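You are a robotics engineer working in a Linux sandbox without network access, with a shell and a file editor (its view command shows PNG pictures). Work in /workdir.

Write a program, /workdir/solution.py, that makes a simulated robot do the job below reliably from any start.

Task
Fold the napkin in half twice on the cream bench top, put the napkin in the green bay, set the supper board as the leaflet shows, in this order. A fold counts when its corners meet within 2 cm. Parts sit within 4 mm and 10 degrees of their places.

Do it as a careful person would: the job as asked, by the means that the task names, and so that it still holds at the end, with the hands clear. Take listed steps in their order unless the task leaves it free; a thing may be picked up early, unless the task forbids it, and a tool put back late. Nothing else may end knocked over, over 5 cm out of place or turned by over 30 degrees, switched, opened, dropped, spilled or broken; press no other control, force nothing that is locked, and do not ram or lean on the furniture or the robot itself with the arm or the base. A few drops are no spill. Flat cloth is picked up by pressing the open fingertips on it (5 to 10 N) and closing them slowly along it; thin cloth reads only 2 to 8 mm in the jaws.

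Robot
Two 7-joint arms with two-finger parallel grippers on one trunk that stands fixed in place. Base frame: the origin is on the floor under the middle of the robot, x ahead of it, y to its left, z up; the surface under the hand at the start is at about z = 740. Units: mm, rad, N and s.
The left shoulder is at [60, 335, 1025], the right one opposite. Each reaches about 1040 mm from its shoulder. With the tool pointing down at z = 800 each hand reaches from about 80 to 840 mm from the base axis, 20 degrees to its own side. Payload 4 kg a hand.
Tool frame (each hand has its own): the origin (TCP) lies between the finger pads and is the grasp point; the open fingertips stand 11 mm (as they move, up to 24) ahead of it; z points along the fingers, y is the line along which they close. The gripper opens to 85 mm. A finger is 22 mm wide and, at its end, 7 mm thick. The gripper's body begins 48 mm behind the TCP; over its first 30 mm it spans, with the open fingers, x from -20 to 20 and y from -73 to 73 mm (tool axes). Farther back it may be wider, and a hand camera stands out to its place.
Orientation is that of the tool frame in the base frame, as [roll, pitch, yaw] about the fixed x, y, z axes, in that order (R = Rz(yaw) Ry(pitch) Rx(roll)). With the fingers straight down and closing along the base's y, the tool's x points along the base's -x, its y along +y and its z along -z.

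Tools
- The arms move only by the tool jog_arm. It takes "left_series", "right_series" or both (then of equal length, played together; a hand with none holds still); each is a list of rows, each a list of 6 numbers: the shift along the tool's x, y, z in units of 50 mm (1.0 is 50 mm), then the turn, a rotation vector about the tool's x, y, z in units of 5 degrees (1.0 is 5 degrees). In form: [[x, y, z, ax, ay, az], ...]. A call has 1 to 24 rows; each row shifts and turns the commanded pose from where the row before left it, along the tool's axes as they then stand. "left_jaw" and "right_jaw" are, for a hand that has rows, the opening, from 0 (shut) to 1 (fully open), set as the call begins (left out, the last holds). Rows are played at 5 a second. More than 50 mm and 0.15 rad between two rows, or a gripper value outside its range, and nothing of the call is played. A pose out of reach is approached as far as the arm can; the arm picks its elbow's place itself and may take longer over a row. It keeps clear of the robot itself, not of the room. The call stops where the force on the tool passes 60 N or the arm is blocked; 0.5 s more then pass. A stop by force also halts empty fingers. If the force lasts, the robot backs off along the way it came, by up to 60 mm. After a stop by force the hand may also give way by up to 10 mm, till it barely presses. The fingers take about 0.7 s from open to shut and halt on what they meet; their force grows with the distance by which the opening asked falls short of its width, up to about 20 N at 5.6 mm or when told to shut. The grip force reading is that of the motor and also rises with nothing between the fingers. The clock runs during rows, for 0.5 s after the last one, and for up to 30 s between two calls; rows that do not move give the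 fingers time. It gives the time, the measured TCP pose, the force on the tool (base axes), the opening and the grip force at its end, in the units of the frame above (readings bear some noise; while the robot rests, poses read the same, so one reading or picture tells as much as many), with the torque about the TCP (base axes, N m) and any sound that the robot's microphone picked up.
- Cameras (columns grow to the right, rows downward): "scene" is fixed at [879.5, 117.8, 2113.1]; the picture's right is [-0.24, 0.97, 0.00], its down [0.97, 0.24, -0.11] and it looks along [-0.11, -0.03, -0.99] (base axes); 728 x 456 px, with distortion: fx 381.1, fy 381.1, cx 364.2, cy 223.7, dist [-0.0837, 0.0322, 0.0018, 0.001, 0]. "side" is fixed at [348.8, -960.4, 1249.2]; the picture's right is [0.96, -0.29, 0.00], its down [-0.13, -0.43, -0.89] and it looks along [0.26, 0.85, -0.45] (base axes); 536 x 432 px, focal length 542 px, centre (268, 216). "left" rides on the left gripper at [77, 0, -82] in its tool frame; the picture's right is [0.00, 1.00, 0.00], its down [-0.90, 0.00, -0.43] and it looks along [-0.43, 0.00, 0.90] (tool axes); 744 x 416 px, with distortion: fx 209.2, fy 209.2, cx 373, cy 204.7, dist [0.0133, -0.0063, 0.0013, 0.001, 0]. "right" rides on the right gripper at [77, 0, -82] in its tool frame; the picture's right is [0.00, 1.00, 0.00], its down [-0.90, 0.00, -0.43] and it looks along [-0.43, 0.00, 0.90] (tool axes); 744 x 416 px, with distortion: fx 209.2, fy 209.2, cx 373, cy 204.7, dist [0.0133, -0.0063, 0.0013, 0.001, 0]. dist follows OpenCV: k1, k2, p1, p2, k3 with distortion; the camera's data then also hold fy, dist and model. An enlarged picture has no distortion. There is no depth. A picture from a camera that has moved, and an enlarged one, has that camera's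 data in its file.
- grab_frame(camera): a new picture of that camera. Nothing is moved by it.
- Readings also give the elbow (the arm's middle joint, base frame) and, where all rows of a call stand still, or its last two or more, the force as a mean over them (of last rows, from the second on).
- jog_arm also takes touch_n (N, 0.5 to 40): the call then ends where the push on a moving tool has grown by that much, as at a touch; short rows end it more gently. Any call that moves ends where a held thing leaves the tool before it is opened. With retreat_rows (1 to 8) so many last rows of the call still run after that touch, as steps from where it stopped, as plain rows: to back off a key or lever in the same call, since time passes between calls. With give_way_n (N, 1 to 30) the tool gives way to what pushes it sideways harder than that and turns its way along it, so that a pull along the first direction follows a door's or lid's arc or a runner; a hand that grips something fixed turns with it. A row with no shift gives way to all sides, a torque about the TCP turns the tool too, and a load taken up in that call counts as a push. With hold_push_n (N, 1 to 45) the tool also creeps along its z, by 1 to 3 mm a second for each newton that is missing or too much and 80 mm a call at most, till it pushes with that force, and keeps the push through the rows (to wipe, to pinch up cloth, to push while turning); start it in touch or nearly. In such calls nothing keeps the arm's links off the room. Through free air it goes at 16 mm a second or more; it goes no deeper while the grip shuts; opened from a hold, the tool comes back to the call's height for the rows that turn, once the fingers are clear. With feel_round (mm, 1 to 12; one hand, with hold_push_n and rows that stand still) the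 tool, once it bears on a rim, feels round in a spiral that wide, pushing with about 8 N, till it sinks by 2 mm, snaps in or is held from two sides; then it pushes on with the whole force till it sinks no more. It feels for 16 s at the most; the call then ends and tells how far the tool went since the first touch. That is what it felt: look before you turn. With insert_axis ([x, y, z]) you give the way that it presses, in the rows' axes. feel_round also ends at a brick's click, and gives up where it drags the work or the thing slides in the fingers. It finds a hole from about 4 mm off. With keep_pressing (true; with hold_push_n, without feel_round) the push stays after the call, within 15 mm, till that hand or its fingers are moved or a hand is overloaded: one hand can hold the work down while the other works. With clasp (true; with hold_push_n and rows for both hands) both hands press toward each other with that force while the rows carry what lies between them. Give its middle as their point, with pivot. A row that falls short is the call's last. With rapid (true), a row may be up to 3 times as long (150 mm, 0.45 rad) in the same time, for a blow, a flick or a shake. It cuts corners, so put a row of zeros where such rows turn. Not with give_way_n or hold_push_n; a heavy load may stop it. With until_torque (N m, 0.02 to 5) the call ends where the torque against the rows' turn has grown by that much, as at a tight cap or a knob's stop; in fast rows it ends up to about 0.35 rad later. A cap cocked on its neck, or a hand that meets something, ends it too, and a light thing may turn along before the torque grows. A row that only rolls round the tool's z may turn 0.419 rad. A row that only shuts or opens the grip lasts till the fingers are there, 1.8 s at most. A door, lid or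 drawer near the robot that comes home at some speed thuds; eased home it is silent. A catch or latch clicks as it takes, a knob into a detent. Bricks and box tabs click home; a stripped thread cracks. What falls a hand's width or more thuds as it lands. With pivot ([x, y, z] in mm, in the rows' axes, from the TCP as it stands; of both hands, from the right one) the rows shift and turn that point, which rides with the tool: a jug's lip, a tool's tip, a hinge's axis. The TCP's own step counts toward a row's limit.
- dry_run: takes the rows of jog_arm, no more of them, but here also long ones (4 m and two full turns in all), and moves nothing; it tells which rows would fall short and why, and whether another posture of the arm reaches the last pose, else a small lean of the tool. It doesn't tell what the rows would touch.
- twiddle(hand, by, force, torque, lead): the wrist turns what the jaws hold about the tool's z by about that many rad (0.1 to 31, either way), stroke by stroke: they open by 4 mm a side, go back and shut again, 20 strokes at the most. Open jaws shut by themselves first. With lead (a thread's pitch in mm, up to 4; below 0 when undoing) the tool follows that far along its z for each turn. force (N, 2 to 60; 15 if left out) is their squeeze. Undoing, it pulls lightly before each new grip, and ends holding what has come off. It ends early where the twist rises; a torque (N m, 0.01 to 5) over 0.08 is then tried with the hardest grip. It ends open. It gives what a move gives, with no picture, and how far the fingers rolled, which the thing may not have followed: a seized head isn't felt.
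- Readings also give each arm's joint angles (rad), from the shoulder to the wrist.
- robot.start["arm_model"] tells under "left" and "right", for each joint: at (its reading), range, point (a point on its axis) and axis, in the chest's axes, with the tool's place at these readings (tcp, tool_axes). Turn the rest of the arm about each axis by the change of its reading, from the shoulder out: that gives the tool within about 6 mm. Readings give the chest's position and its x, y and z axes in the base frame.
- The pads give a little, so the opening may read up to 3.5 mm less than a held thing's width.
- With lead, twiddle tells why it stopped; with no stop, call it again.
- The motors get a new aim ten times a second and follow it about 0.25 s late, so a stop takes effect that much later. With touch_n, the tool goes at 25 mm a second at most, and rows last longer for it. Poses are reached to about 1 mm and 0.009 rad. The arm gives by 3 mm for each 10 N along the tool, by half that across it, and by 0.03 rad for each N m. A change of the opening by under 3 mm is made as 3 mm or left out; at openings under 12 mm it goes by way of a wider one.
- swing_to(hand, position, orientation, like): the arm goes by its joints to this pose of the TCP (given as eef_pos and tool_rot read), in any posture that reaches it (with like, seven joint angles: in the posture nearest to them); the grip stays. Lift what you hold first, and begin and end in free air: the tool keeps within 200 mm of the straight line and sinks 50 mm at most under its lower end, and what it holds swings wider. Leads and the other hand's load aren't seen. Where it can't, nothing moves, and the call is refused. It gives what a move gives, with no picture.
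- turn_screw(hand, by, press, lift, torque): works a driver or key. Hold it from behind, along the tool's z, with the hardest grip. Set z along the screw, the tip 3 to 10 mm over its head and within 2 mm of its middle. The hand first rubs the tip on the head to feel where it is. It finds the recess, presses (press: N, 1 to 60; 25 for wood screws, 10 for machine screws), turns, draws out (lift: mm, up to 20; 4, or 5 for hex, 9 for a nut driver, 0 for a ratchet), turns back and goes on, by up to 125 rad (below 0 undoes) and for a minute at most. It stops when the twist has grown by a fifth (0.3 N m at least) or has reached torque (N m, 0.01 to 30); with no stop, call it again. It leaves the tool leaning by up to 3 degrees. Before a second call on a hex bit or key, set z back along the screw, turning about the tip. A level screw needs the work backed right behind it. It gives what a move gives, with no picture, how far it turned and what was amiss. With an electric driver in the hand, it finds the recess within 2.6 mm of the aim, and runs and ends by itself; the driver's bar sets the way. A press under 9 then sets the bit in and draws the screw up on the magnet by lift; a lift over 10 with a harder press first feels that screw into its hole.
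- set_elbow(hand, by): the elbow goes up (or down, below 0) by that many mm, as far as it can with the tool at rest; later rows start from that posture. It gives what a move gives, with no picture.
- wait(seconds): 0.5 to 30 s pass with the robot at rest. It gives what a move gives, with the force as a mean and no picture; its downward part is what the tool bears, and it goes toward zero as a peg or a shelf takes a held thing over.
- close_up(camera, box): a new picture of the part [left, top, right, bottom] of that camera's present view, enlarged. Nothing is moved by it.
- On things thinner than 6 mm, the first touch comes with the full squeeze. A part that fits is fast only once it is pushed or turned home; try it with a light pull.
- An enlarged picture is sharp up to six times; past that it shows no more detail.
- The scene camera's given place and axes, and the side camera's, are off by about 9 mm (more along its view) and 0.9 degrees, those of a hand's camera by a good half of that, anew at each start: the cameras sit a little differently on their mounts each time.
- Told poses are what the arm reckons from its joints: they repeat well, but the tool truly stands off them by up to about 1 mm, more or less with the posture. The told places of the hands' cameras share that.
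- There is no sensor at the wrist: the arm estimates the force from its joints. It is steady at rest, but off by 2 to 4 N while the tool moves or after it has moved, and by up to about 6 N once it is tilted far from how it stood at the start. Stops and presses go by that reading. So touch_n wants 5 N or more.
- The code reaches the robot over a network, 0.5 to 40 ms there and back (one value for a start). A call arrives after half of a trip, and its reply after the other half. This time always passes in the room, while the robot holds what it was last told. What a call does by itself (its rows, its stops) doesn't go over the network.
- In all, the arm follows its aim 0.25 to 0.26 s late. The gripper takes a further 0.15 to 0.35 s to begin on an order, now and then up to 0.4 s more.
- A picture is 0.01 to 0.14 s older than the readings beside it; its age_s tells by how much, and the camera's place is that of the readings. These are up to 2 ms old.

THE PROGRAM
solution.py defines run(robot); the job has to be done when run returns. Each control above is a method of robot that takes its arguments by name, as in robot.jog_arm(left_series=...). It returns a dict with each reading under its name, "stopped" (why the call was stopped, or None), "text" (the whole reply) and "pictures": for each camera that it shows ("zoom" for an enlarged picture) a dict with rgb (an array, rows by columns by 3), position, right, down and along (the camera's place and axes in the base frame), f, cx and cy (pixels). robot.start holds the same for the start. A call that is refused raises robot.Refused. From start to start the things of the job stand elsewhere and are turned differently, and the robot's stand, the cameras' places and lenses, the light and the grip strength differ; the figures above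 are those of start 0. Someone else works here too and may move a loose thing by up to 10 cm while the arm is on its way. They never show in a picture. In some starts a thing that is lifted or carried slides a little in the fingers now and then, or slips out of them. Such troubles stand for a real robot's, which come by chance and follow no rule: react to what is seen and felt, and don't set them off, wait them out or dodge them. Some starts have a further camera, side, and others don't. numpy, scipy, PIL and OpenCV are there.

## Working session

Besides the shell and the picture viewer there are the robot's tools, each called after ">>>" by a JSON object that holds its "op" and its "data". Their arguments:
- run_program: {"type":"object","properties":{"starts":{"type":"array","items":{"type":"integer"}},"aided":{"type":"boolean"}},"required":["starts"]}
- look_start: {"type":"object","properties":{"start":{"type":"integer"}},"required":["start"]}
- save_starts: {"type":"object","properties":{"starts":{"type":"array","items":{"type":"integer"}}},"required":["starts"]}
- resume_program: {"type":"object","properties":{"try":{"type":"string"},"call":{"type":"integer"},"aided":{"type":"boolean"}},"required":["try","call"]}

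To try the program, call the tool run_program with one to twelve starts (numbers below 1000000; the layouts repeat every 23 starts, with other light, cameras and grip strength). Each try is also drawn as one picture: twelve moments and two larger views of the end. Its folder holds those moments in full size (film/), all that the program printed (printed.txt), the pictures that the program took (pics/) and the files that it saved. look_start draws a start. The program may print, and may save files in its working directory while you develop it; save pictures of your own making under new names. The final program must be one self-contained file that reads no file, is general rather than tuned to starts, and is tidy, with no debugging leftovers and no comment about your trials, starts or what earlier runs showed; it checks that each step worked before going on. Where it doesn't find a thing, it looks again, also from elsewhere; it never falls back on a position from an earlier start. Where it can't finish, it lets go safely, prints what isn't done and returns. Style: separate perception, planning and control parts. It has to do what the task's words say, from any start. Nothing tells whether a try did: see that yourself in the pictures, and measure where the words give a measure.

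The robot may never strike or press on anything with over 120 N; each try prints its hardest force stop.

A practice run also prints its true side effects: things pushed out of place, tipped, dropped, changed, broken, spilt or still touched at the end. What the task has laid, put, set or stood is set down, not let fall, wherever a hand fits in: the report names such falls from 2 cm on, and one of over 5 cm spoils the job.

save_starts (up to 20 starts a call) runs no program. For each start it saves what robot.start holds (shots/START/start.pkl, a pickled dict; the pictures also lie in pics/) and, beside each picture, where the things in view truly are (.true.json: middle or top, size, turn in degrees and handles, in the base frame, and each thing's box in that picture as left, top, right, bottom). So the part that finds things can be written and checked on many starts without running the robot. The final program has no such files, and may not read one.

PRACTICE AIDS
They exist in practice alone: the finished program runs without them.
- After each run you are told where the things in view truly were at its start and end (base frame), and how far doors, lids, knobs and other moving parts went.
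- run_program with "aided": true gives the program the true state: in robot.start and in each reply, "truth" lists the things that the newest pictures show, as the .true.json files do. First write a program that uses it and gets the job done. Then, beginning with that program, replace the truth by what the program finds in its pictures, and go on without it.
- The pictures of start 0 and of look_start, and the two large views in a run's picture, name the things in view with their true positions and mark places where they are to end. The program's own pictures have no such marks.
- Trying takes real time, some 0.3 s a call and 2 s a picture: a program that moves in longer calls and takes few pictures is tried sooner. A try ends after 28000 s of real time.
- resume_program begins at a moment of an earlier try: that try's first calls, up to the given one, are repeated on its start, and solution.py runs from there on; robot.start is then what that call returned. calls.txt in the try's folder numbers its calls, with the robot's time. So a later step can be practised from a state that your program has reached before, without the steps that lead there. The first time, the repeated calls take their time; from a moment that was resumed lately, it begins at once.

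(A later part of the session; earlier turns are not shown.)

View /workdir/runs/098_start118/film.png

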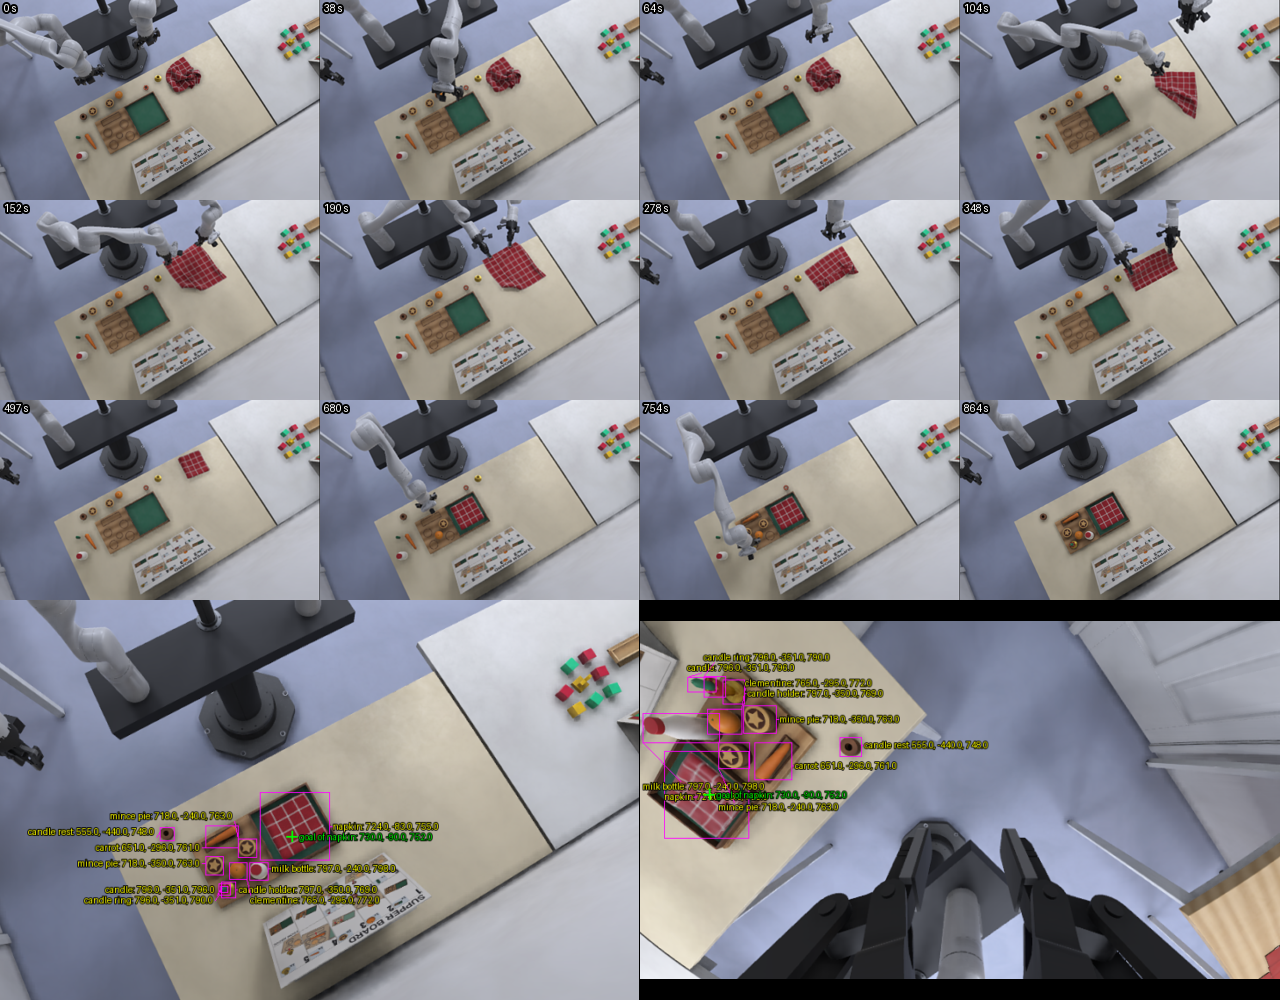

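```bash
cd /workdir && cat src/9_job_cloth.py
```

```text
ROUNDS = 20         # moves that it may take to bring a hem to the front edge
ATTEMPTS = 6        # tries at each fold
NAPKIN_STEPS = ("the first fold", "the second fold", "the napkin in the bay")


class Folder:
    """Folds the napkin twice and lays it in the bay.

    For each fold a hem is slid out over the bench's front edge. Both hands take it by its faces, let
    the cloth hang, draw it onto the bench over that edge, and bring the hem down on the opposite one.
    """

    def __init__(self, place, world):
        self.place, self.rig, self.room = place, place.rig, Room(world)
        self.middle = self.find()
        self.hands = sorted(HANDS, key=lambda hand: -norm(self.middle - self.rig.arms[hand].shoulder))
        self.hand = self.hands[1]
        self.arm, self.side = self.rig.arms[self.hand], SIDES[HANDS.index(self.hand)]
        self.front = self.locate_front()
        self.last = None    # the latest pull on the crumpled napkin
        self.done = 0       # how many of the napkin's steps are done

    def find(self):
        """Where the napkin lies, as the scene camera shows it, or else a hand's over either end of the bench."""
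        rig, bench = self.rig, self.place.bench
        for end in (None, 330, -330, 0):
            if end is None:
                rig.rest(*HANDS)
                view = rig.look("scene")
            else:
                point = bench.out([-120, end, 0])
                hand = min(HANDS, key=lambda each: norm(point - rig.arms[each].shoulder))
                rig.rest(other(hand))
                view = rig.view_past_fingers(hand, point, 620)
            try:
                return Cloth(view, bench, 620).middle
            except Unseen:
                continue
        raise Failure("the napkin was not found")

    def locate_front(self):
        """A frame on the bench's front edge, near the napkin."""
        rough = self.place.bench.along(-BENCH_SIZE[0] / 2)
        rough = rough.along(0, rough.into(self.middle)[1])
        for inward, distance in ((60, 340), (110, 450), (160, 560)):
            front = find_front(self.rig.view_past_fingers(self.hand, rough.out([inward, 0, 0]), distance), rough)
            if front is not None:
                DBG("front", FRONT(front), rough.into(front.p))
                return front
        raise Failure("the bench's front edge was not found")

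    def view(self, point, height, distance, hand=None):
        """The napkin, as it shows from above a point."""
        hand = hand or self.hand
        self.rig.rest(other(hand))
        view = self.rig.view_past_fingers(hand, point, distance)
        cloth = Cloth(view, Pose.level(point, self.front.yaw, height), 380)
        DBG(SNAPC(view, cloth, self.place.bench))
        return cloth

    def look(self, height=2.0, distances=(620, 620, 680), hand=None):
        """The whole napkin, seen from above."""
        for distance in distances:
            try:
                cloth = self.view(self.middle, height, distance, hand)
            except Unseen:
                self.middle = self.find()
                cloth = self.view(self.middle, height, distance, hand)
            self.middle = (cloth.outline.min(0) + cloth.outline.max(0)) / 2
            if cloth.whole:
                break
        return cloth

    def sight(self, hem):
        """A close look at a hem that should lie about so."""
        self.middle = hem.frame.out([100, 0, 0])
        hem = self.view(hem.frame.out([70, 0, 0]), hem.height, 260 + hem.half).hem(hem, self.front)
        DBG("  hem", self.front.into(hem.corners())[:, :2].round().tolist(), np.round(hem.flaws), LOCAL(self.front))
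        return hem

    # ------------------------------------------------------------ moving it on the bench

    def pull(self, cloth):
        """Pinches a corner of the crumpled napkin and draws it along, so that the napkin opens."""
        rig, hand = self.rig, self.hand
        pull = self.last = plan_opening(self.arm, self.room, cloth, self.last)
        if pull is None:
            return
        DBG("  pull", self.front.into(pull.points[np.linspace(0, len(pull.points) - 1, 4).astype(int)])[:, :2].round().astype(int).tolist())
        for inward, opening in ((0, 42), (12, 54), (-6, 48)):
            if rig.drag(hand, pull.poses(self.arm, inward), opening, 8, 22):
                self.middle = pull.points[-1] - 160 * toward(pull.headings[-1])
                break
        rig.unpinch(hand, 38)

    def peel(self, hem):
        """Undoes a fold far enough to lay bare the hem beneath."""
        rig, hand = self.rig, self.hand
        DBG("PEEL", Spy.me.n)
        for opening in (34, 28, 40):
            if rig.drag(hand, plan_peel(self.arm, hem, opening), opening, 5, 18):
                break
        rig.unpinch(hand, 22)

    def slide(self, ways, opening, push):
        """Presses on the cloth with each hand that has a way, and takes it through that way's frames."""
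        DBG("  slide", {h: self.front.into([w[0].p, w[-1].p])[:, :2].round().astype(int).tolist() for h, w in ways.items()})
        self.rig.stroke({hand: shove_poses(self.rig.arms[hand], ways[hand], opening) for hand in self.hands if hand in ways},
                        opening, push)

    def shove(self, *frames, hand=None):
        """Slides the folded napkin as a whole through these frames."""
        self.slide({hand or self.hand: between(*frames)}, 66, 4)
        self.middle = frames[-1].p

    def overhang(self, hem, station):
        """Slides a hem that lies near a station till it hangs over the front edge. Returns it as it then lies, or None."""
        goal, half = station.along(-LIP), hem.half
        for attempt in range(4):
            misses = goal.into(hem.corners())
            if not outside(misses[:, 0], -11 - 3 * attempt, 6).any() and abs(misses[:, 1].mean()) < 16:
                return hem
            if hem.whole:
                ways, hem = plan_slide(self.rig.arms, hem, goal)
                self.slide(ways, 10, 6)
            else:
                self.shove(hem.frame.along(68, 0, hem.height), goal.along(68, 0, hem.height))
            hem = self.sight(hem.at(goal))
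            if abs(hem.half - half) > 20:
                break
        return None

    def fetch(self, bare):
        """Brings a whole hem over the front edge: the one that was left bare, if any, or else the best.

        Returns it, with the flaws that it showed while it lay flat.
        """
        station = plan_station(self.rig.arms, self.room, self.front, self.front.p, SIDE / 2)
        goal = station.along(-LIP)
        if bare is not None:
            hem = self.sight(bare)
            hanging = self.overhang(hem, station) if hem.whole else None
            if hanging is not None:
                return replace(hanging, flaws=np.maximum(hem.flaws, hanging.flaws))
        for _ in range(ROUNDS):
            cloth = self.look()
            hem = min(cloth.hems(), key=lambda each: distances(each, goal).sum() + 30 * max(each.fault - 6, 0), default=None)
            DBG("  hems", hem and (self.front.into(hem.corners())[:, :2].round().tolist(), hem.flaws))
            if hem is None:
                self.pull(cloth)
                continue
            ways, after = plan_slide(self.rig.arms, hem, goal)
            if distances(after, goal).max() > 1:
                self.slide(ways, 10, 6)
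                self.middle = after.frame.out([130, 0, 0])
                continue
            hem = cloth.hem(hem, self.front)
            hanging = self.overhang(hem, station)
            if hanging is not None:
                return replace(hanging, flaws=np.maximum(hem.flaws, hanging.flaws))
        raise Failure("no hem of the napkin could be laid bare")

    # ------------------------------------------------------------ holding it by its faces

    def carry(self, clamps, frame, stops, step=22.0):
        """Takes the hands through stops in a frame. Returns whether they all got to the last."""
        ways = {clamp.hand: clamp.poses(frame, stops) for clamp in clamps}
        self.rig.follow(ways, step=step)
        self.rig.pause(ways, 2)
        DBG("   at", stops[-1], [(round(norm(self.rig.pose(h).p - w[-1].p)), self.rig.width(h)) for h, w in ways.items()])
        return all(self.rig.is_at(hand, way[-1]) for hand, way in ways.items())

    def take(self, clamps, frame, hold):
        """Closes the fingers on the cloth that hangs over the front edge. Returns whether they all hold it."""
        rig, hands = self.rig, [clamp.hand for clamp in clamps]
        entries = {clamp.hand: clamp.entry(frame) for clamp in clamps}
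        for hand in sorted(hands, key=self.hands.index):
            if not rig.swing(hand, entries[hand][0]):
                rig.hover(hand, entries[hand][0], JAWS, 200)
            DBG("   over", hand, np.round(rig.reading[hand + "_joint angles"], 2).tolist())
        rig.follow(entries, step=20, opening=JAWS)
        if all(rig.is_at(hand, entries[hand][-1]) for hand in hands):
            rig.follow({clamp.hand: clamp.scoop(frame, hold) for clamp in clamps}, step=6.5)
            for stop in CLOSING[1:]:
                rig.follow({clamp.hand: [clamp.under(hold, *stop)] for clamp in clamps}, step=5, opening=stop[2])
            rig.grip(hands, 0)
            DBG("   shut", [(rig.width(c.hand), rig.pose(c.hand).p - c.pose(hold, 0, 1).p, rig.reading[c.hand + "_ft_force"]) for c in clamps], TIPV(rig, self.hand if self.hand in hands else hands[0]), LOCAL(self.front))
            if rig.holds(*hands):
                return True
            rig.follow({clamp.hand: [clamp.under(hold, *CLOSING[2])] for clamp in clamps}, step=5, opening=CLOSING[2][2])
        DBG("   not taken", [rig.pose(h).p - entries[h][-1].p for h in hands])
        rig.follow({hand: poses[-2::-1] for hand, poses in entries.items()}, step=20)
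        return False

    def lower_hem(self, expected):
        """The hem that lies beneath the hands. A corner is judged by its own hand's camera, or of a short hem by either."""
        views = {hand: self.rig.look(hand) for hand in HANDS}
        corners = []
        for hand, side in zip(HANDS, SIDES):
            near = expected.frame.along(30, side * (expected.half - 30), expected.height)
            found = [(expected.frame.out([0, side * expected.half, 0]), SIDE)]
            for camera in [hand] if expected.whole else HANDS:
                with suppress(Unseen):
                    found.append(Cloth(views[camera], near, 110).corner(expected, side, self.front))
            corners.append(min(found, key=lambda corner: corner[1]))
        points, flaws = zip(*corners)
        return Hem.between(*points, flaws)

    def double(self, hem, allowed):
        """Takes up a hem that hangs over the front edge, and lays it on the opposite one.

        If either is out of true by more than is allowed, it is laid well short of the other, which is
        then left bare to be taken next. Returns the lower hem, and whether the fold was made.
        """
        rig = self.rig
        frame = self.front.along(0, self.front.into(hem.frame.p)[1])
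        tucked = hem.whole and hem.fault > allowed      # then the corners are left free to fall open
        clamps = plan_clamps(rig.arms, self.room, frame, hem.half - 42 * tucked)[1]
        hold = hold_frame(hem, self.front)
        if not self.take(clamps, frame, hold):
            return hem, False
        DBG("TAKEN", Spy.me.n)
        for stops in (HANGING, RAISING, RAISING):
            self.carry(clamps, frame, stops)
            DBG("   hang", SIDEV(rig, frame.out([-20, 0, 150]), 330), LOCAL(self.front))
            self.carry(clamps, frame, DRAPING + shifted(LAYING, SLACK * hem.whole))
            lower = self.lower_hem(Hem(frame.along(34), hem.half))
            DBG("   lower", self.front.into(lower.corners())[:, :2].round().tolist(), np.round(lower.flaws), SIDEV(rig, frame.out([80, 0, 30]), 240), LOCAL(self.front))
            made = rig.holds(*HANDS) and max(hem.fault, lower.fault) < allowed
            if lower.fault < allowed or not rig.holds(*HANDS):
                break
        if made:
            wider = np.clip(lower.half - hem.half, -5, 4)
            clamps = [replace(clamp, y=clamp.y + side * wider) for clamp, side in zip(clamps, SIDES)]
        target = (lower.frame if made else frame.along(180)) @ hem.frame.inverse() @ hold
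        self.carry(clamps, target, LANDING, 12)
        DBG("   down", LOCAL(self.front))
        rig.pause(HANDS, 4, 16)
        self.carry(clamps, target, LEAVING, 14)
        rig.rest(*self.hands)
        self.middle = frame.out([100, 0, 0])
        return lower, made

    # ------------------------------------------------------------ the folds

    def locate(self, yaw, height, hand=None):
        """Looks at the folded napkin. Returns the look, and the frame of its outline whose x axis is nearest to a direction."""
        cloth = self.look(height, (420, 540) if height < 6 else (340, 480), hand)
        frame = cloth.box()[0]
        return cloth, Pose.level(frame.p, yaw + wrap(frame.yaw - yaw, np.pi / 2), height)

    def fold_once(self):
        """Makes the first fold. Returns the strip's frame, with x from its open edge to its closed one."""
        lower = None
        for attempt in range(ATTEMPTS):
            lower, made = self.double(self.fetch(lower), 9 + attempt)
            if made:
                cloth, strip = self.locate(self.front.yaw, 5)
                flaws = [cloth.gap(strip.along(-75, side * 154), side, 1) for side in SIDES] + [cloth.askew(*STRIP)]
                DBG("FOLD1", Spy.me.n, np.round(flaws), LOCAL(self.front))
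                if max(flaws) < 19 + attempt:
                    return strip
                self.peel(lower)
        raise Failure("the first fold could not be made to meet")

    def fold_again(self, strip):
        """Makes the second fold. Returns the square's frame, with x from its open corner to its closed one."""
        station = plan_station(self.rig.arms, self.room, self.front, strip.p, STRIP[0] / 2)
        pivot = min(stations(self.room, self.front, strip.p, 172), key=lambda each: norm(each.p - strip.p)).along(178, 0, 5)
        turn = -self.side * np.pi / 2
        self.shove(strip, pivot.along(-15).turned(turn / 3), pivot.turned(turn), station.along(STRIP[1] / 2 - LIP, 0, 5).turned(turn))
        lower = Hem(station.along(-LIP), STRIP[0] / 2)
        DBG("TURNED", Spy.me.n)
        for attempt in range(ATTEMPTS):
            hem = self.sight(lower)
            hem = self.overhang(hem, station) if abs(hem.half - STRIP[0] / 2) < 12 else None
            if hem is None:
                break
            lower, made = self.double(hem, 13 + attempt)
            if made:
                cloth, square = self.locate(self.front.yaw, 8)
                flaws = cloth.gap(square.along(-75, self.side * 75), self.side, 2), cloth.askew(*SQUARE)
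                DBG("FOLD2", Spy.me.n, np.round(flaws), LOCAL(self.front))
                if max(flaws) < 21 + attempt:
                    return square.turned(-self.side * np.pi / 4)
                self.peel(lower)
        raise Unfolded("the second fold could not be made to meet")

    # ------------------------------------------------------------ to the bay

    def diamond(self, yaw, height=8.0, hand=None):
        """The folded napkin's frame, with x along the diagonal that is nearest to a direction."""
        return self.locate(yaw + np.pi / 4, height, hand)[1].turned(-np.pi / 4)

    def choose_delivery(self, square):
        """The best way to the bay that the arm's joints allow."""
        rig = self.rig
        plans = plan_deliveries(rig.arms, self.room, self.front, square.p)
        for plan in plans:
            hand = plan.clamp.hand
            rig.rest(other(hand))
            if rig.swing(hand, plan.clamp.entry(plan.station)[0]) and rig.could_follow(hand, plan.rehearsal()):
                break
        else:
            plan = plans[0]
        rig.rest(*HANDS)
        return plan

    def deliver(self, square):
        """Takes the folded napkin by its open corner, so that its corners stay together, and lays it in the bay."""
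        rig = self.rig
        plan = self.choose_delivery(square)
        hand, goal = plan.clamp.hand, plan.station.along(SQUARE_DIAGONAL / 2 - APEX, 0, 8)
        self.shove(square, goal.along(45), goal)
        for _ in range(ATTEMPTS):
            square = self.diamond(goal.yaw)
            x, y, _ = goal.into(square.p)
            DBG("  diamond", Spy.me.n, round(x), round(y), round(np.degrees(wrap(square.yaw - goal.yaw))), LOCAL(self.front))
            if abs(x) > 7 or abs(y) > 20 or abs(wrap(square.yaw - goal.yaw)) > 0.12:
                self.shove(square, goal)
                continue
            station = plan.station.along(0, plan.station.into(square.out([APEX - SQUARE_DIAGONAL / 2, 0, 0]))[1])
            rig.rest(other(hand))
            if self.take([plan.clamp], station, station.along(-3)):
                break
        else:
            raise Failure("the folded napkin could not be taken up")
        plan.bed = plan.bed.along(-x - 3).turned(goal.yaw - square.yaw)
        rig.move(hand, *plan.way(station), step=25, turn=0.1)
        self.bed(plan)
        self.settle_in_bay(hand)

    def bed(self, plan):
        """Lays the napkin, which hangs over the bay, down in it."""
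        rig, clamp = self.rig, plan.clamp
        top = clamp.poses(plan.bed, BEDDING[:1])[0]
        for _ in range(2):
            rig.pause([clamp.hand], 3)
            DBG("   over bay", rig.width(clamp.hand), round(norm(rig.pose(clamp.hand).p - top.p)), np.round(rig.reading[clamp.hand + "_joint angles"], 2).tolist(), SIDEV(rig, plan.bed.out([120, 0, 120]), 300), LOCAL(plan.bed))
            if not rig.holds(clamp.hand):
                raise Unfolded("the napkin slipped out on its way to the bay")
            if norm(rig.pose(clamp.hand).p - top.p) < 70 and self.carry([clamp], plan.bed, BEDDING, 14):
                break
            rig.move(clamp.hand, top, step=20)
            rig.swing(clamp.hand, top)
        else:
            raise Failure("the bay is out of reach")
        DBG("   bedded", SIDEV(rig, plan.bed.out([70, 0, 20]), 220), LOCAL(plan.bed))
        rig.pause([clamp.hand], 4, 20)
        self.carry([clamp], plan.bed, QUITTING, 12)
        rig.rest(clamp.hand)

    def settle_in_bay(self, hand):
        """Makes sure that the napkin lies flat within the bay's walls."""
        board = self.place.board
        bay = Pose.level(board.out(BAY_MIDDLE), board.yaw, DECK + 8)
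        for _ in range(4):
            self.middle = bay.p
            cloth, square = self.locate(bay.yaw, DECK + 8, hand)
            beyond = np.abs(bay.into(cloth.outline)[:, :2]).max() - BAY_HALF
            DBG("  in bay", Spy.me.n, bay.into(square.p)[:2], round(np.degrees(wrap(square.yaw - bay.yaw))), round(beyond), round(cloth.askew(*SQUARE)), LOCAL(bay))
            if cloth.askew(*SQUARE) > 25 or norm(flat(square.p - bay.p)) > 60:
                break
            if beyond < -2:
                return
            self.shove(square, bay, hand=hand)
        raise Failure("the napkin does not lie folded in the bay")

    def fold_and_deliver(self):
        for _ in range(3):
            try:
                strip = self.fold_once()
                self.done = 1
                square = self.fold_again(strip)
                self.done = 2
                self.deliver(square)
                self.done = 3
                return
            except Unfolded as mishap:
                reason = str(mishap)
                DBG("the napkin: again", reason)
                self.done, self.last = 0, None
                self.middle = self.find()
        raise Failure(reason)


def run(robot):
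    rig, folder, setter = Rig(robot), None, None
    try:
        place = Workplace(rig)
        DBG('CAL[%r] = %r' % ((round(float(rig.lenses['left'].f), 1), round(float(rig.lenses['scene'].f), 1)), {c: (rig.mounts[c].round(4).tolist(), rig.tints[c].round(3).tolist()) for c in rig.mounts}))
        setter = Setter(place)
        setter.survey([step.kind for step in LEAFLET])
        folder = Folder(place, setter.world())
        folder.fold_and_deliver()
        DBG("DONE", Spy.me.n, Spy.me.time)
        setter.set_board()
    except (Failure, robot.Refused) as failure:
        left = [*NAPKIN_STEPS[folder.done if folder else 0:],
                *(f"the {step.kind.name}" for step in LEAFLET if not setter or step not in setter.seated)]
        print(f"Stopped, as {failure}. Not done: {', '.join(left)}.")
        DBG("the job failed:", failure)
    with suppress(robot.Refused):
        rig.stand_down()
```

```bash
cd /workdir && cat src/6_planning_cloth.py
```

```text
# ---------------------------------------------------------------- the napkin: pulling and sliding it

OVERHANG = 110.0    # how far past the bench's end a corner may be drawn
LEG = 170.0         # the longest slide between two looks


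def fingertips(point, axes, opening=0.0):
    """The tool's pose that puts the lowest part of its fingertips at a point."""
    low = np.clip(-axes[2, :2] / 0.05, -1, 1) * (0.9 * PAD, 5)
    return Pose(point - axes @ [*low, tip_length(opening)], axes)


class Room:
    """Where on the bench top there is room for the napkin."""

    def __init__(self, world):
        self.world, self.bench = world, world.bench

    def inside(self, points, aside=0.0):
        """How far points lie within the bench's edges; `aside` moves its two ends out."""
        return (np.divide(BENCH_SIZE, 2) + (0, aside) - np.abs(self.bench.into(points)[..., :2])).min(-1)

    def free_side(self, near, margin=0.0):
        """The way to the end of the bench, near a point, that nothing stands on, and where along it that end begins."""
        columns, board = self.world.columns[1:], self.world.board
        way = self.bench.R[:, 1] * np.sign((near - board.p) @ self.bench.R[:, 1])
        return way, np.max(columns[:, :2] @ way[:2] + columns[:, 2], initial=board.p @ way + BOARD_HALF[0] + margin)

    def free_end(self, points, near, aside=0.0):
        """How far points lie within that end of the bench."""
        way, limit = self.free_side(near, 40)
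        return np.minimum(points @ way - limit, self.inside(points, aside))


def least_lean(arm, points, sides, opening=0.0):
    """How much the tool must lean toward `sides` to put its fingertips at points; arrays broadcast."""
    leans = np.arange(0, 1.5, 0.025)
    offset = (points - arm.shoulder)[..., None, :]
    length = WRIST + tip_length(opening)
    stretch = np.sqrt((offset[..., 0] - length * np.sin(leans) * np.cos(sides)[..., None]) ** 2
                      + (offset[..., 1] - length * np.sin(leans) * np.sin(sides)[..., None]) ** 2
                      + (offset[..., 2] + length * np.cos(leans)) ** 2)
    return np.where(stretch < REACH - 3, leans, 2.0).min(-1)


def held_pose(arm, held, point, axes):
    """The tool's pose with what it holds at a point, tilted as little as the arm's reach allows."""
    sides = arm.outward(point) + np.pi / 2 + np.radians(np.arange(-80, 81, 5))
    tilts = -(np.arange(0, 1.5, 0.02)[:, None, None] * toward(sides)).reshape(-1, 3)
    options = Rotation.from_rotvec(tilts).as_matrix() @ axes
    stretch = np.linalg.norm(point - options @ (held + (0, 0, WRIST)) - arm.shoulder, axis=1)
    best = options[np.argmin((tilts ** 2).sum(1) + np.maximum(stretch - REACH, 0))]
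    return Pose(point - best @ held, best)


@dataclass
class Pull:
    """A pull on the napkin: the points that the fingers pass, and which way its corner points at each."""
    points: np.ndarray
    headings: np.ndarray

    def poses(self, arm, inward=0.0, height=22.0):
        """The tool's pose for the pinch, `inward` from the first point, and its poses on the way."""
        spot, turns = self.points[0], self.headings - self.headings[0]
        twists = turns - [wrap(arm.outward(point) - arm.outward(spot)) for point in self.points]

        def effort(offset):
            side = self.headings[0] + offset
            twist = np.abs(wrap(side - arm.outward(spot)) + twists).max()
            return (least_lean(arm, spot, np.array(side)) + 0.4 * abs(wrap(offset, np.pi))
                    + 0.05 * twist + 2 * max(0.0, twist - 2.5))

        side = self.headings[0] + min(np.arange(16) * np.pi / 8, key=effort)
        grasp = spot - inward * toward(self.headings[0])
        pinch = fingertips(grasp, tool_axes(side, float(least_lean(arm, grasp, np.array(side)))))
        return [pinch] + [held_pose(arm, pinch.into(spot), point + UP * height, tool_axes(side + turn))
                          for point, turn in zip(self.points[1:], turns[1:])]


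def plan_pull(arm, room, cloth, tip, worth, overhang=OVERHANG):
    """The score of the best pull on a tip, and that pull.

    The napkin is taken to follow like a trailer. `worth` rates pulls by how far they turn the napkin
    and how far they draw it out. It may pass the bench's ends by `overhang`.
    """
    start = tip.spot
    offsets, bends, breaks = (each.ravel() for each in np.meshgrid(
        np.radians(np.arange(-90, 91, 10)), np.linspace(-0.008, 0.008, 17), (0, 8, 16)))
    points, axles = np.tile(start, (len(bends), 1)), np.tile(above(cloth.middle), (len(bends), 1))
    length = np.full(len(bends), norm(start - axles[0]))
    first, heading = bearing(start - axles[0]), tip.outward + offsets
    width = np.abs((cloth.outline - cloth.middle) @ toward(first + np.pi / 2)).max()
    tail = cloth.depth(cloth.middle, first)
    gain, alive = np.zeros(len(bends)), np.ones(len(bends), bool)
    trace, best = [(points, np.zeros(len(bends)))], (0.0, 0, 0)

    def margins(ahead):
        aside = np.cross(UP, ahead) * np.minimum(width + 0.15 * gain, max(width, 190))[:, None]
        body = np.stack([axles + aside, axles - aside, axles - ahead * tail, points + INSET * ahead, points], 1)
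        return room.free_end(body, cloth.middle, overhang) + (15, 15, 15, -20, -50)

    slack = np.minimum(margins(toward(first + gain)), 0)
    for index in range(1, 33):
        heading = heading + 20 * bends * (index > breaks)
        points = points + 20 * toward(heading)
        reach = np.linalg.norm(points - axles, axis=1)
        ahead = (points - axles) / reach[:, None]
        alive &= reach > length - 25
        more = np.maximum(reach - length, 0)
        gain, length = gain + more, np.minimum(length + 0.4 * more, np.maximum(length, DIAGONAL / 2 - INSET))
        axles = points - ahead * np.minimum(reach, length)[:, None]
        alive &= ((margins(ahead) > slack - 8).all(1) & (room.bench.into(points)[:, 0] < 200)
                  & (np.linalg.norm((points - arm.shoulder)[:, :2], axis=1) < REACH + 230))
        turns = trace[-1][1] + wrap(bearing(ahead) - first - trace[-1][1])
        trace.append((points, turns))
        scores = (worth(turns, gain) - 2 * index - 20 * np.abs(offsets) - 1000 * np.abs(bends)
                  - 0.4 * np.maximum(-room.inside(points), 0))
        scores[~alive | (np.abs(turns) > 2.7)] = -1
        best = max(best, (scores.max(), int(scores.argmax()), index))
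    score, choice, count = best
    points, turns = (np.array([step[k][choice] for step in trace[:count + 1]]) for k in (0, 1))
    return score, Pull(points, tip.outward + turns)


def plan_opening(arm, room, cloth, last):
    """The pull that is likeliest to open the napkin further, or None. `last` is the pull before it, if any.

    One that ends away from the robot is preferred, for the hem that trails then faces the front edge.
    """
    tips = [tip for tip in cloth.tips() if room.inside(tip.spot, OVERHANG + 40) > 10]
    options = [(0.0, None)]
    for tip in tips[:6]:
        wanted = 2 * (DIAGONAL - cloth.depth(tip.p, tip.outward)) + 40

        def worth(turns, gain):
            return np.minimum(gain, wanted) * (1 + 0.2 * np.cos(tip.outward + turns - room.bench.yaw))

        score, pull = plan_pull(arm, room, cloth, tip, worth, OVERHANG if last else -25)
        trust = 1.0 if tip.lattice > 0.55 else 0.7 if tip.true else 0.2
        fresh = last is None or norm(tip.spot - last.points[-1]) > 70
        options.append((score * trust * (1.0 if fresh else 0.25), pull))
    return max(options, key=price)[1]


def plan_peel(arm, hem, opening):
    """The pinch on the top layer at a hem, and the tool poses that turn that layer back like a page."""
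    spot, inward = above(hem.frame.out([25, 0, 0])), hem.frame.R[:, 0]
    side = arm.outward(spot) + wrap(hem.frame.yaw + np.pi / 2 - arm.outward(spot), np.pi)
    pinch = fingertips(spot, tool_axes(side, float(least_lean(arm, spot, np.array(side), opening))))
    stops = ((10, 40, 0), (55, 92, 0.1), (125, 110, 0.2), (190, 75, 0.3), (225, 24, 0.3))
    return [pinch.raised(5)] + [held_pose(arm, pinch.into(spot), spot + run * inward + height * UP,
                                          rot(tilt * np.cross(inward, UP)) @ pinch.R) for run, height, tilt in stops]


def shove_poses(arm, frames, opening):
    """Tool poses that press on the cloth and take it along through these frames."""
    points = np.array([frame.p for frame in frames])
    turns = np.unwrap([frame.yaw for frame in frames])
    options = [arm.outward(points.mean(0)) + offset + turns - turns.mean() for offset in np.radians([0, 20, -20, 40, -40])]
    sides = min(options, key=lambda each: least_lean(arm, points, each, opening).max())
    lean = least_lean(arm, points, sides, opening).max()
    return [fingertips(point, tool_axes(side, lean), opening) for point, side in zip(points, sides)]


def between(*frames):
    """Frames at short steps along the way through these."""
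    return [frames[0]] + [first.blend(second, share) for first, second in zip(frames, frames[1:]) for share in np.arange(1, 6) / 5]


def strain(arm, points):
    """The lean that it takes an arm to press on the farthest of these points."""
    return float(least_lean(arm, points, arm.outward(points)).max())


def distances(hem, goal):
    """How far a hem's corners are from their places, if it is to lie in a frame."""
    return np.linalg.norm(hem.corners() - hem.at(goal).corners(), axis=1)


def plan_slide(arms, hem, goal):
    """One slide that takes a whole hem toward a frame.

    Returns the frames that each pressing hand goes through, and the hem as it should then lie. Both
    hands slide a corner each if they reach; else one draws a corner, and the other corner trails.
    """
    aim = hem.frame.blend(goal, min(1.0, LEG / max(distances(hem, goal).max(), 1.0)))
    depths = np.where(aim.into(hem.corners())[:, 0] < -4, 125, 48)      # cloth can be pulled, but not pushed
    ways = {hand: [frame.along(depth, side * (hem.half - 25 + 0.6 * index)) for index, frame in enumerate(between(hem.frame, aim))]
            for hand, side, depth in zip(HANDS, SIDES, depths)}
    if (max(strain(arms[hand], np.array([frame.p for frame in way])) for hand, way in ways.items()) < 0.75
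            and abs(wrap(hem.frame.yaw - goal.yaw)) < 1.2):
        return ways, hem.at(aim)
    corners, goals, options = hem.corners(), hem.at(goal.along(55)).corners(), []
    for hand, index, turn, length in product(HANDS, (0, 1), np.radians(np.arange(-30, 111, 10)), np.arange(50, LEG + 1, 30)):
        side, ends = SIDES[index], corners.copy()
        shift = length * toward(hem.frame.yaw + side * (np.pi / 2 + turn))
        for _ in range(8):
            ends[index] += shift / 8
            ends[1 - index] = ends[index] + 2 * hem.half * unit(ends[1 - index] - ends[index])
        start, after = hem.frame.along(35, side * (hem.half - 30)), Hem.between(*ends)
        end = after.frame.along(35, side * (hem.half - 30))
        cost = (np.linalg.norm(ends - goals, axis=1).sum() + 300 * max(0.0, strain(arms[hand], np.array([start.p, end.p])) - 0.4)
                + 5 * np.maximum(30 - goal.into(ends)[:, 0], 0).sum() + 5 * np.maximum(np.abs(goal.into(ends)[:, 1]) - np.maximum(
                    np.abs(goal.into(corners)[:, 1]), hem.half), 0).sum())
        options.append((cost, {hand: between(start, end)}, after))
    return min(options, key=price)[1:]


# ---------------------------------------------------------------- the napkin: holding it by both faces

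LIP = 21.0          # how far a hem is made to hang over the bench's front edge
APEX = 33.0         # and the corner of the folded napkin
NEAREST = 295.0     # the nearest that the wrist should come to the shoulder
PLATE = ((50.0, 0.0), (118.0, 455.0))   # middle and half sizes of the plate that the arms stand on, level with the bench

# Stops of the lower fingertip: x from the front edge, height, and the opening. It comes in under the drooping
# hem and swings that up, then stays put as the fingers close. It never slides inward, or the cloth would buckle.
JAWS = 64.0
DEPTH = 17.0        # how far within a hem the fingertips end
BENEATH = ((-14, -36, JAWS), (-4, -33, JAWS))
CLOSING = ((-3, -5, JAWS), (-3, -4, 46), (-3, -3, 29), (-3, -1, 14), (-3, 1, 0))
# Stops of the shut fingertips: x from the front edge, height, and the tilt that is wished for.
HANGING = ((0, 50, 0.3), (-10, 150, 0.5), (-30, 325, 1.2))
DRAPING = ((-30, 235, 1.2), (50, 230, 1.2))
LAYING = ((130, 195, 1.0), (220, 160, 0.75), (205, 130, 0.7), (150, 115, 0.7), (100, 75, 0.7))
SLACK = 16.0        # how much farther a single layer is drawn, since it sags more
RAISING = ((150, 130, 0.7), (130, 240, 0.8), (50, 325, 1.0), (-30, 325, 1.2))
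# The same, with x from where the fingertips end.
LANDING = ((18, 42, 0.7), (3, 28, 0.7), (6, 18, 0.7))
LEAVING = ((-36, 32, 0.7), (-50, 130, 0.7))
BEDDING = ((220, 260, 0.8), (220, 195, 0.8), (185, 172, 0.8), (135, 148, 0.8), (85, 112, 0.8), (38, 65, 0.9), (10, 34, 0.9), (0, 22, 0.9))
QUITTING = ((-32, 48, 0.9), (-45, 130, 0.9))


@dataclass
class Clamp:
    """A hand's hold on both faces of the cloth, in a level frame whose x axis points into the cloth.

    The fingers stand at `y`, swung about their closing line. They tilt about the frame's y axis alone.
    """
    hand: str
    arm: Arm
    y: float
    swing: float
    tilt: float     # as it takes hold
    facing: int     # the sign of y on the camera's side

    @property
    def back(self):
        """How far the middle of the fingertips stays behind a stop's x, so that their corner does."""
        return 3 + PAD * abs(np.sin(self.swing))

    def under(self, frame, x, height, opening):
        """The tool's pose with the foremost corner of its lower fingertip at a stop."""
        shut = self.pose(frame, x + 3, height)
        return shut.along(0, np.sign(shut.R[2, 1]) * opening / 2, tip_length(0) - tip_length(opening))

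    def entry(self, frame):
        """The tool's poses from over the front edge down past the hem. It comes in the way that it points."""
        low = self.under(frame, *BENEATH[0])
        back = low.moved(-28 / np.cos(self.swing) * toward(frame.yaw + self.swing))
        return [self.pose(frame, 10, 190, self.tilt + 0.25), back.raised(90), back, low]

    def scoop(self, frame, hold):
        """The tool's poses that swing the hem up. The finger rubs to and fro, so that no layer sticks on it."""
        first, last = np.array(BENEATH[1]), np.array(CLOSING[0])
        return [self.under(frame.blend(hold, share).along(0, aside), *first + share * (last - first))
                for share, aside in zip(np.linspace(0, 1, 9), (0, 6, -6, 6, -6, 6, -6, 6, 0))]

    def pose(self, frame, x, height, tilt=None):
        axes = (frame.R @ rot([0, self.tilt if tilt is None else tilt, 0]) @ spin(self.swing)
                @ np.array([[0, 0, 1], [self.facing, 0, 0], [0, self.facing, 0]]))
        return Pose(frame.out([x - self.back, self.y, height]) - tip_length(0) * axes[:, 2], axes)

    def tilts(self, frame, stops):
        """The tilts nearest to those wished for that the arm reaches with its gripper off the surface, and their cost."""
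        x, height, wish = np.array(stops, float).T[..., None]
        tilts, length = np.arange(0.1, 1.35, 0.025), WRIST + tip_length(0)
        ahead, down = np.cos(self.swing) * np.cos(tilts), np.cos(self.swing) * np.sin(tilts)
        shoulder = frame.into(self.arm.shoulder)
        stretch = np.sqrt((x - self.back - length * ahead - shoulder[0]) ** 2 + (height + length * down - shoulder[2]) ** 2
                          + (self.y - length * np.sin(self.swing) - shoulder[1]) ** 2)
        sunk = 68 * np.cos(tilts) - 72 * down - height + 4
        costs = 0.3 * np.abs(tilts - wish) + 0.05 * outside(stretch, NEAREST, REACH - 5) + 0.5 * np.maximum(sunk, 0)
        return tilts[costs.argmin(1)], costs.min(1).sum()

    def poses(self, frame, stops):
        return [self.pose(frame, x, height, tilt) for (x, height, _), tilt in zip(stops, self.tilts(frame, stops)[0])]

    def width(self):
        """How far the hand's camera stands out toward the other hand."""
        return 100 * np.cos(self.swing) - 96 * abs(np.sin(self.swing))


def shifted(stops, by):
    return tuple((x + by, height, tilt) for x, height, tilt in stops)


def outside(values, low, high):
    return np.maximum(np.maximum(low - values, values - high), 0)


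def taking_cost(arms, room, clamp, frame):
    """How awkward it is to take hold at the front edge: for the arm's reach, the robot's body and what stands beside the bench."""
    wrist = lathe([(46, z) for z in range(-120, -361, -40)], 8)
    poses = clamp.entry(frame)
    points = np.vstack([pose.out(np.vstack([gripper_points(JAWS), wrist])) for pose in poses[2:]])
    plate = np.maximum((np.abs(points[:, :2] - PLATE[0]) - PLATE[1]).max(1), points[:, 2] - TOP)
    bases = [np.linalg.norm((points - arm.shoulder)[:, :2], axis=1).min() - 50 for arm in arms.values()]
    beside = np.maximum(BENCH_SIZE[1] / 2 - np.abs(room.bench.into(points)[:, 1]), points[:, 2] - TOP)
    stretch = np.array([clamp.arm.stretch(pose) for pose in poses])
    return (0.1 * outside(np.array([plate.min(), beside.min(), *bases]), 18, np.inf).sum()
            + 0.05 * outside(stretch, NEAREST - 15, REACH).sum() + 1.2 * (clamp.tilt - 0.25) + 0.6 * clamp.swing ** 2)


def clamp_options(arms, room, frame, hand, reach, inward=1):
    """The ways for a hand to take hold of cloth that ends so far to its side of a frame, each with its cost.

    Its camera is on the other hand's side, unless `inward` is -1.
    """
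    side = SIDES[HANDS.index(hand)]
    for swing, tilt in product(np.arange(0.1, 1.01, 0.1), (0.25, 0.4, 0.55, 0.7)):
        clamp = Clamp(hand, arms[hand], side * max(reach - 15 - 12 * swing, 0), -side * swing, tilt, -side * inward)
        yield taking_cost(arms, room, clamp, frame), clamp


def hold_frame(hem, front):
    """The frame, in place of one on the front edge, in which the fingers close on a hem that hangs over it."""
    x, y, _ = front.into(hem.corners()).T
    return Hem.between(*front.out(np.c_[np.minimum(x + DEPTH + 3, 0), y, np.zeros(2)])).frame


def plan_clamps(arms, room, frame, half):
    """The cost of folding from a hem that overhangs the front edge at a frame, and each hand's hold for that."""
    stops = HANGING + DRAPING + shifted(LAYING, SLACK * (half > SIDE / 3)) + shifted(LANDING, 45)
    options = [[(cost + clamp.tilts(frame, stops)[1], clamp) for cost, clamp in clamp_options(arms, room, frame, hand, half)]
               for hand in HANDS]
    return min(((left[0] + right[0] + 0.1 * max(0.0, 18 + left[1].width() + right[1].width() - left[1].y + right[1].y),
                 (left[1], right[1])) for left, right in product(*options)), key=price)


def stations(room, front, near, half):
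    """The frames on the front edge, at the bench's free end, with this much room to each side."""
    way, limit = room.free_side(near)
    first = limit - front.p @ way + half + 22
    last = (room.bench.p - front.p) @ way + BENCH_SIZE[1] / 2 - half
    return [front.moved(way * shift) for shift in np.arange(first, max(last, first + 1), 20)]


def plan_station(arms, room, front, near, half):
    """The frame on the front edge from which a hem of this half length is best folded."""
    frames = stations(room, front, near, half)
    costs = [plan_clamps(arms, room, frame, half)[0] + max(0.0, 0.3 - 0.2 * index) + norm(frame.p - near) / 1500
             for index, frame in enumerate(frames)]
    DBG("  station", half, front.into(frames[np.argmin(costs)].p)[1].round(), np.round(costs, 1).tolist())
    return frames[np.argmin(costs)]


@dataclass
class Delivery:
    """How the folded napkin goes to the bay. Both frames are where its open corner is held, with x along its diagonal."""
    clamp: Clamp
    station: Pose
    bed: Pose

    def way(self, station):
        """The tool's poses from the front edge to over the bay."""
        top = BEDDING[0][1] + DECK
        start, end = station.along(30), self.bed.along(BEDDING[0][0], 0, -DECK)
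        carry = [pose for frame in between(start, end)[:-1] for pose in self.clamp.poses(frame, [(0, top, 0.8)])]
        return self.clamp.poses(station, HANGING[:2]) + carry + self.clamp.poses(self.bed, BEDDING[:1])

    def rehearsal(self):
        """The tool's poses in outline, from before it takes hold till it has let go."""
        return [*self.clamp.entry(self.station)[2:], *self.way(self.station), *self.clamp.poses(self.bed, BEDDING[3::2] + QUITTING)]


def plan_deliveries(arms, room, front, near):
    """The ways to lay the folded napkin in the bay, the best first: one for each hand, side of its camera and diagonal."""
    world, options = room.world, {}
    bay = Pose.level(world.board.out(BAY_MIDDLE), world.board.yaw, DECK)
    beds = [bay.turned(np.pi / 4 + turn * np.pi / 2).along(APEX - SQUARE_DIAGONAL / 2 + 3) for turn in range(4)]
    for hand, inward, station in product(HANDS, SIDES, stations(room, front, near, SQUARE_DIAGONAL / 2 + 15)[::2]):
        for cost, clamp in clamp_options(arms, room, station, hand, 0, inward):
            cost += clamp.tilts(station, HANGING[:2] + ((30, 272, 0.8),))[1] + norm(station.p - near) / 1500 - 0.15 * inward
            for index, bed in enumerate(beds):
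                bedding = clamp.tilts(bed, BEDDING + QUITTING)[1] + 0.2 * wrap(bed.yaw - front.yaw) ** 2
                options.setdefault((hand, inward, index), []).append((cost + bedding, Delivery(clamp, station, bed)))

    def crowding(plan):
        """Grows as the gripper comes near a part in the end, or the arm has to pan far on the way."""
        points = np.vstack([pose.out(gripper_points(16)[24:]) for pose in plan.clamp.poses(plan.bed, BEDDING[-1:] + QUITTING[:1])])
        pans = [plan.clamp.arm.outward(pose.out([0, 0, -WRIST])) for pose in plan.way(plan.station)]
        return 0.1 * max(0.0, 10 - world.clearance(points)) + max(0.0, np.ptp(np.unwrap(pans)) - 1.2)

    best = [min(((cost + crowding(plan), plan) for cost, plan in sorted(group, key=price)[:30]), key=price)
            for group in options.values()]
    best.sort(key=price)
    DBG("  delivery", [(p.clamp.hand[0], round(c, 2), p.clamp.facing, round(p.clamp.swing, 1), p.clamp.tilt, round(front.into(p.station.p)[1]), round(np.degrees(wrap(p.bed.yaw - front.yaw)))) for c, p in best[:5]])
    return [plan for cost, plan in best if cost < best[0][0] + 2.5]
```

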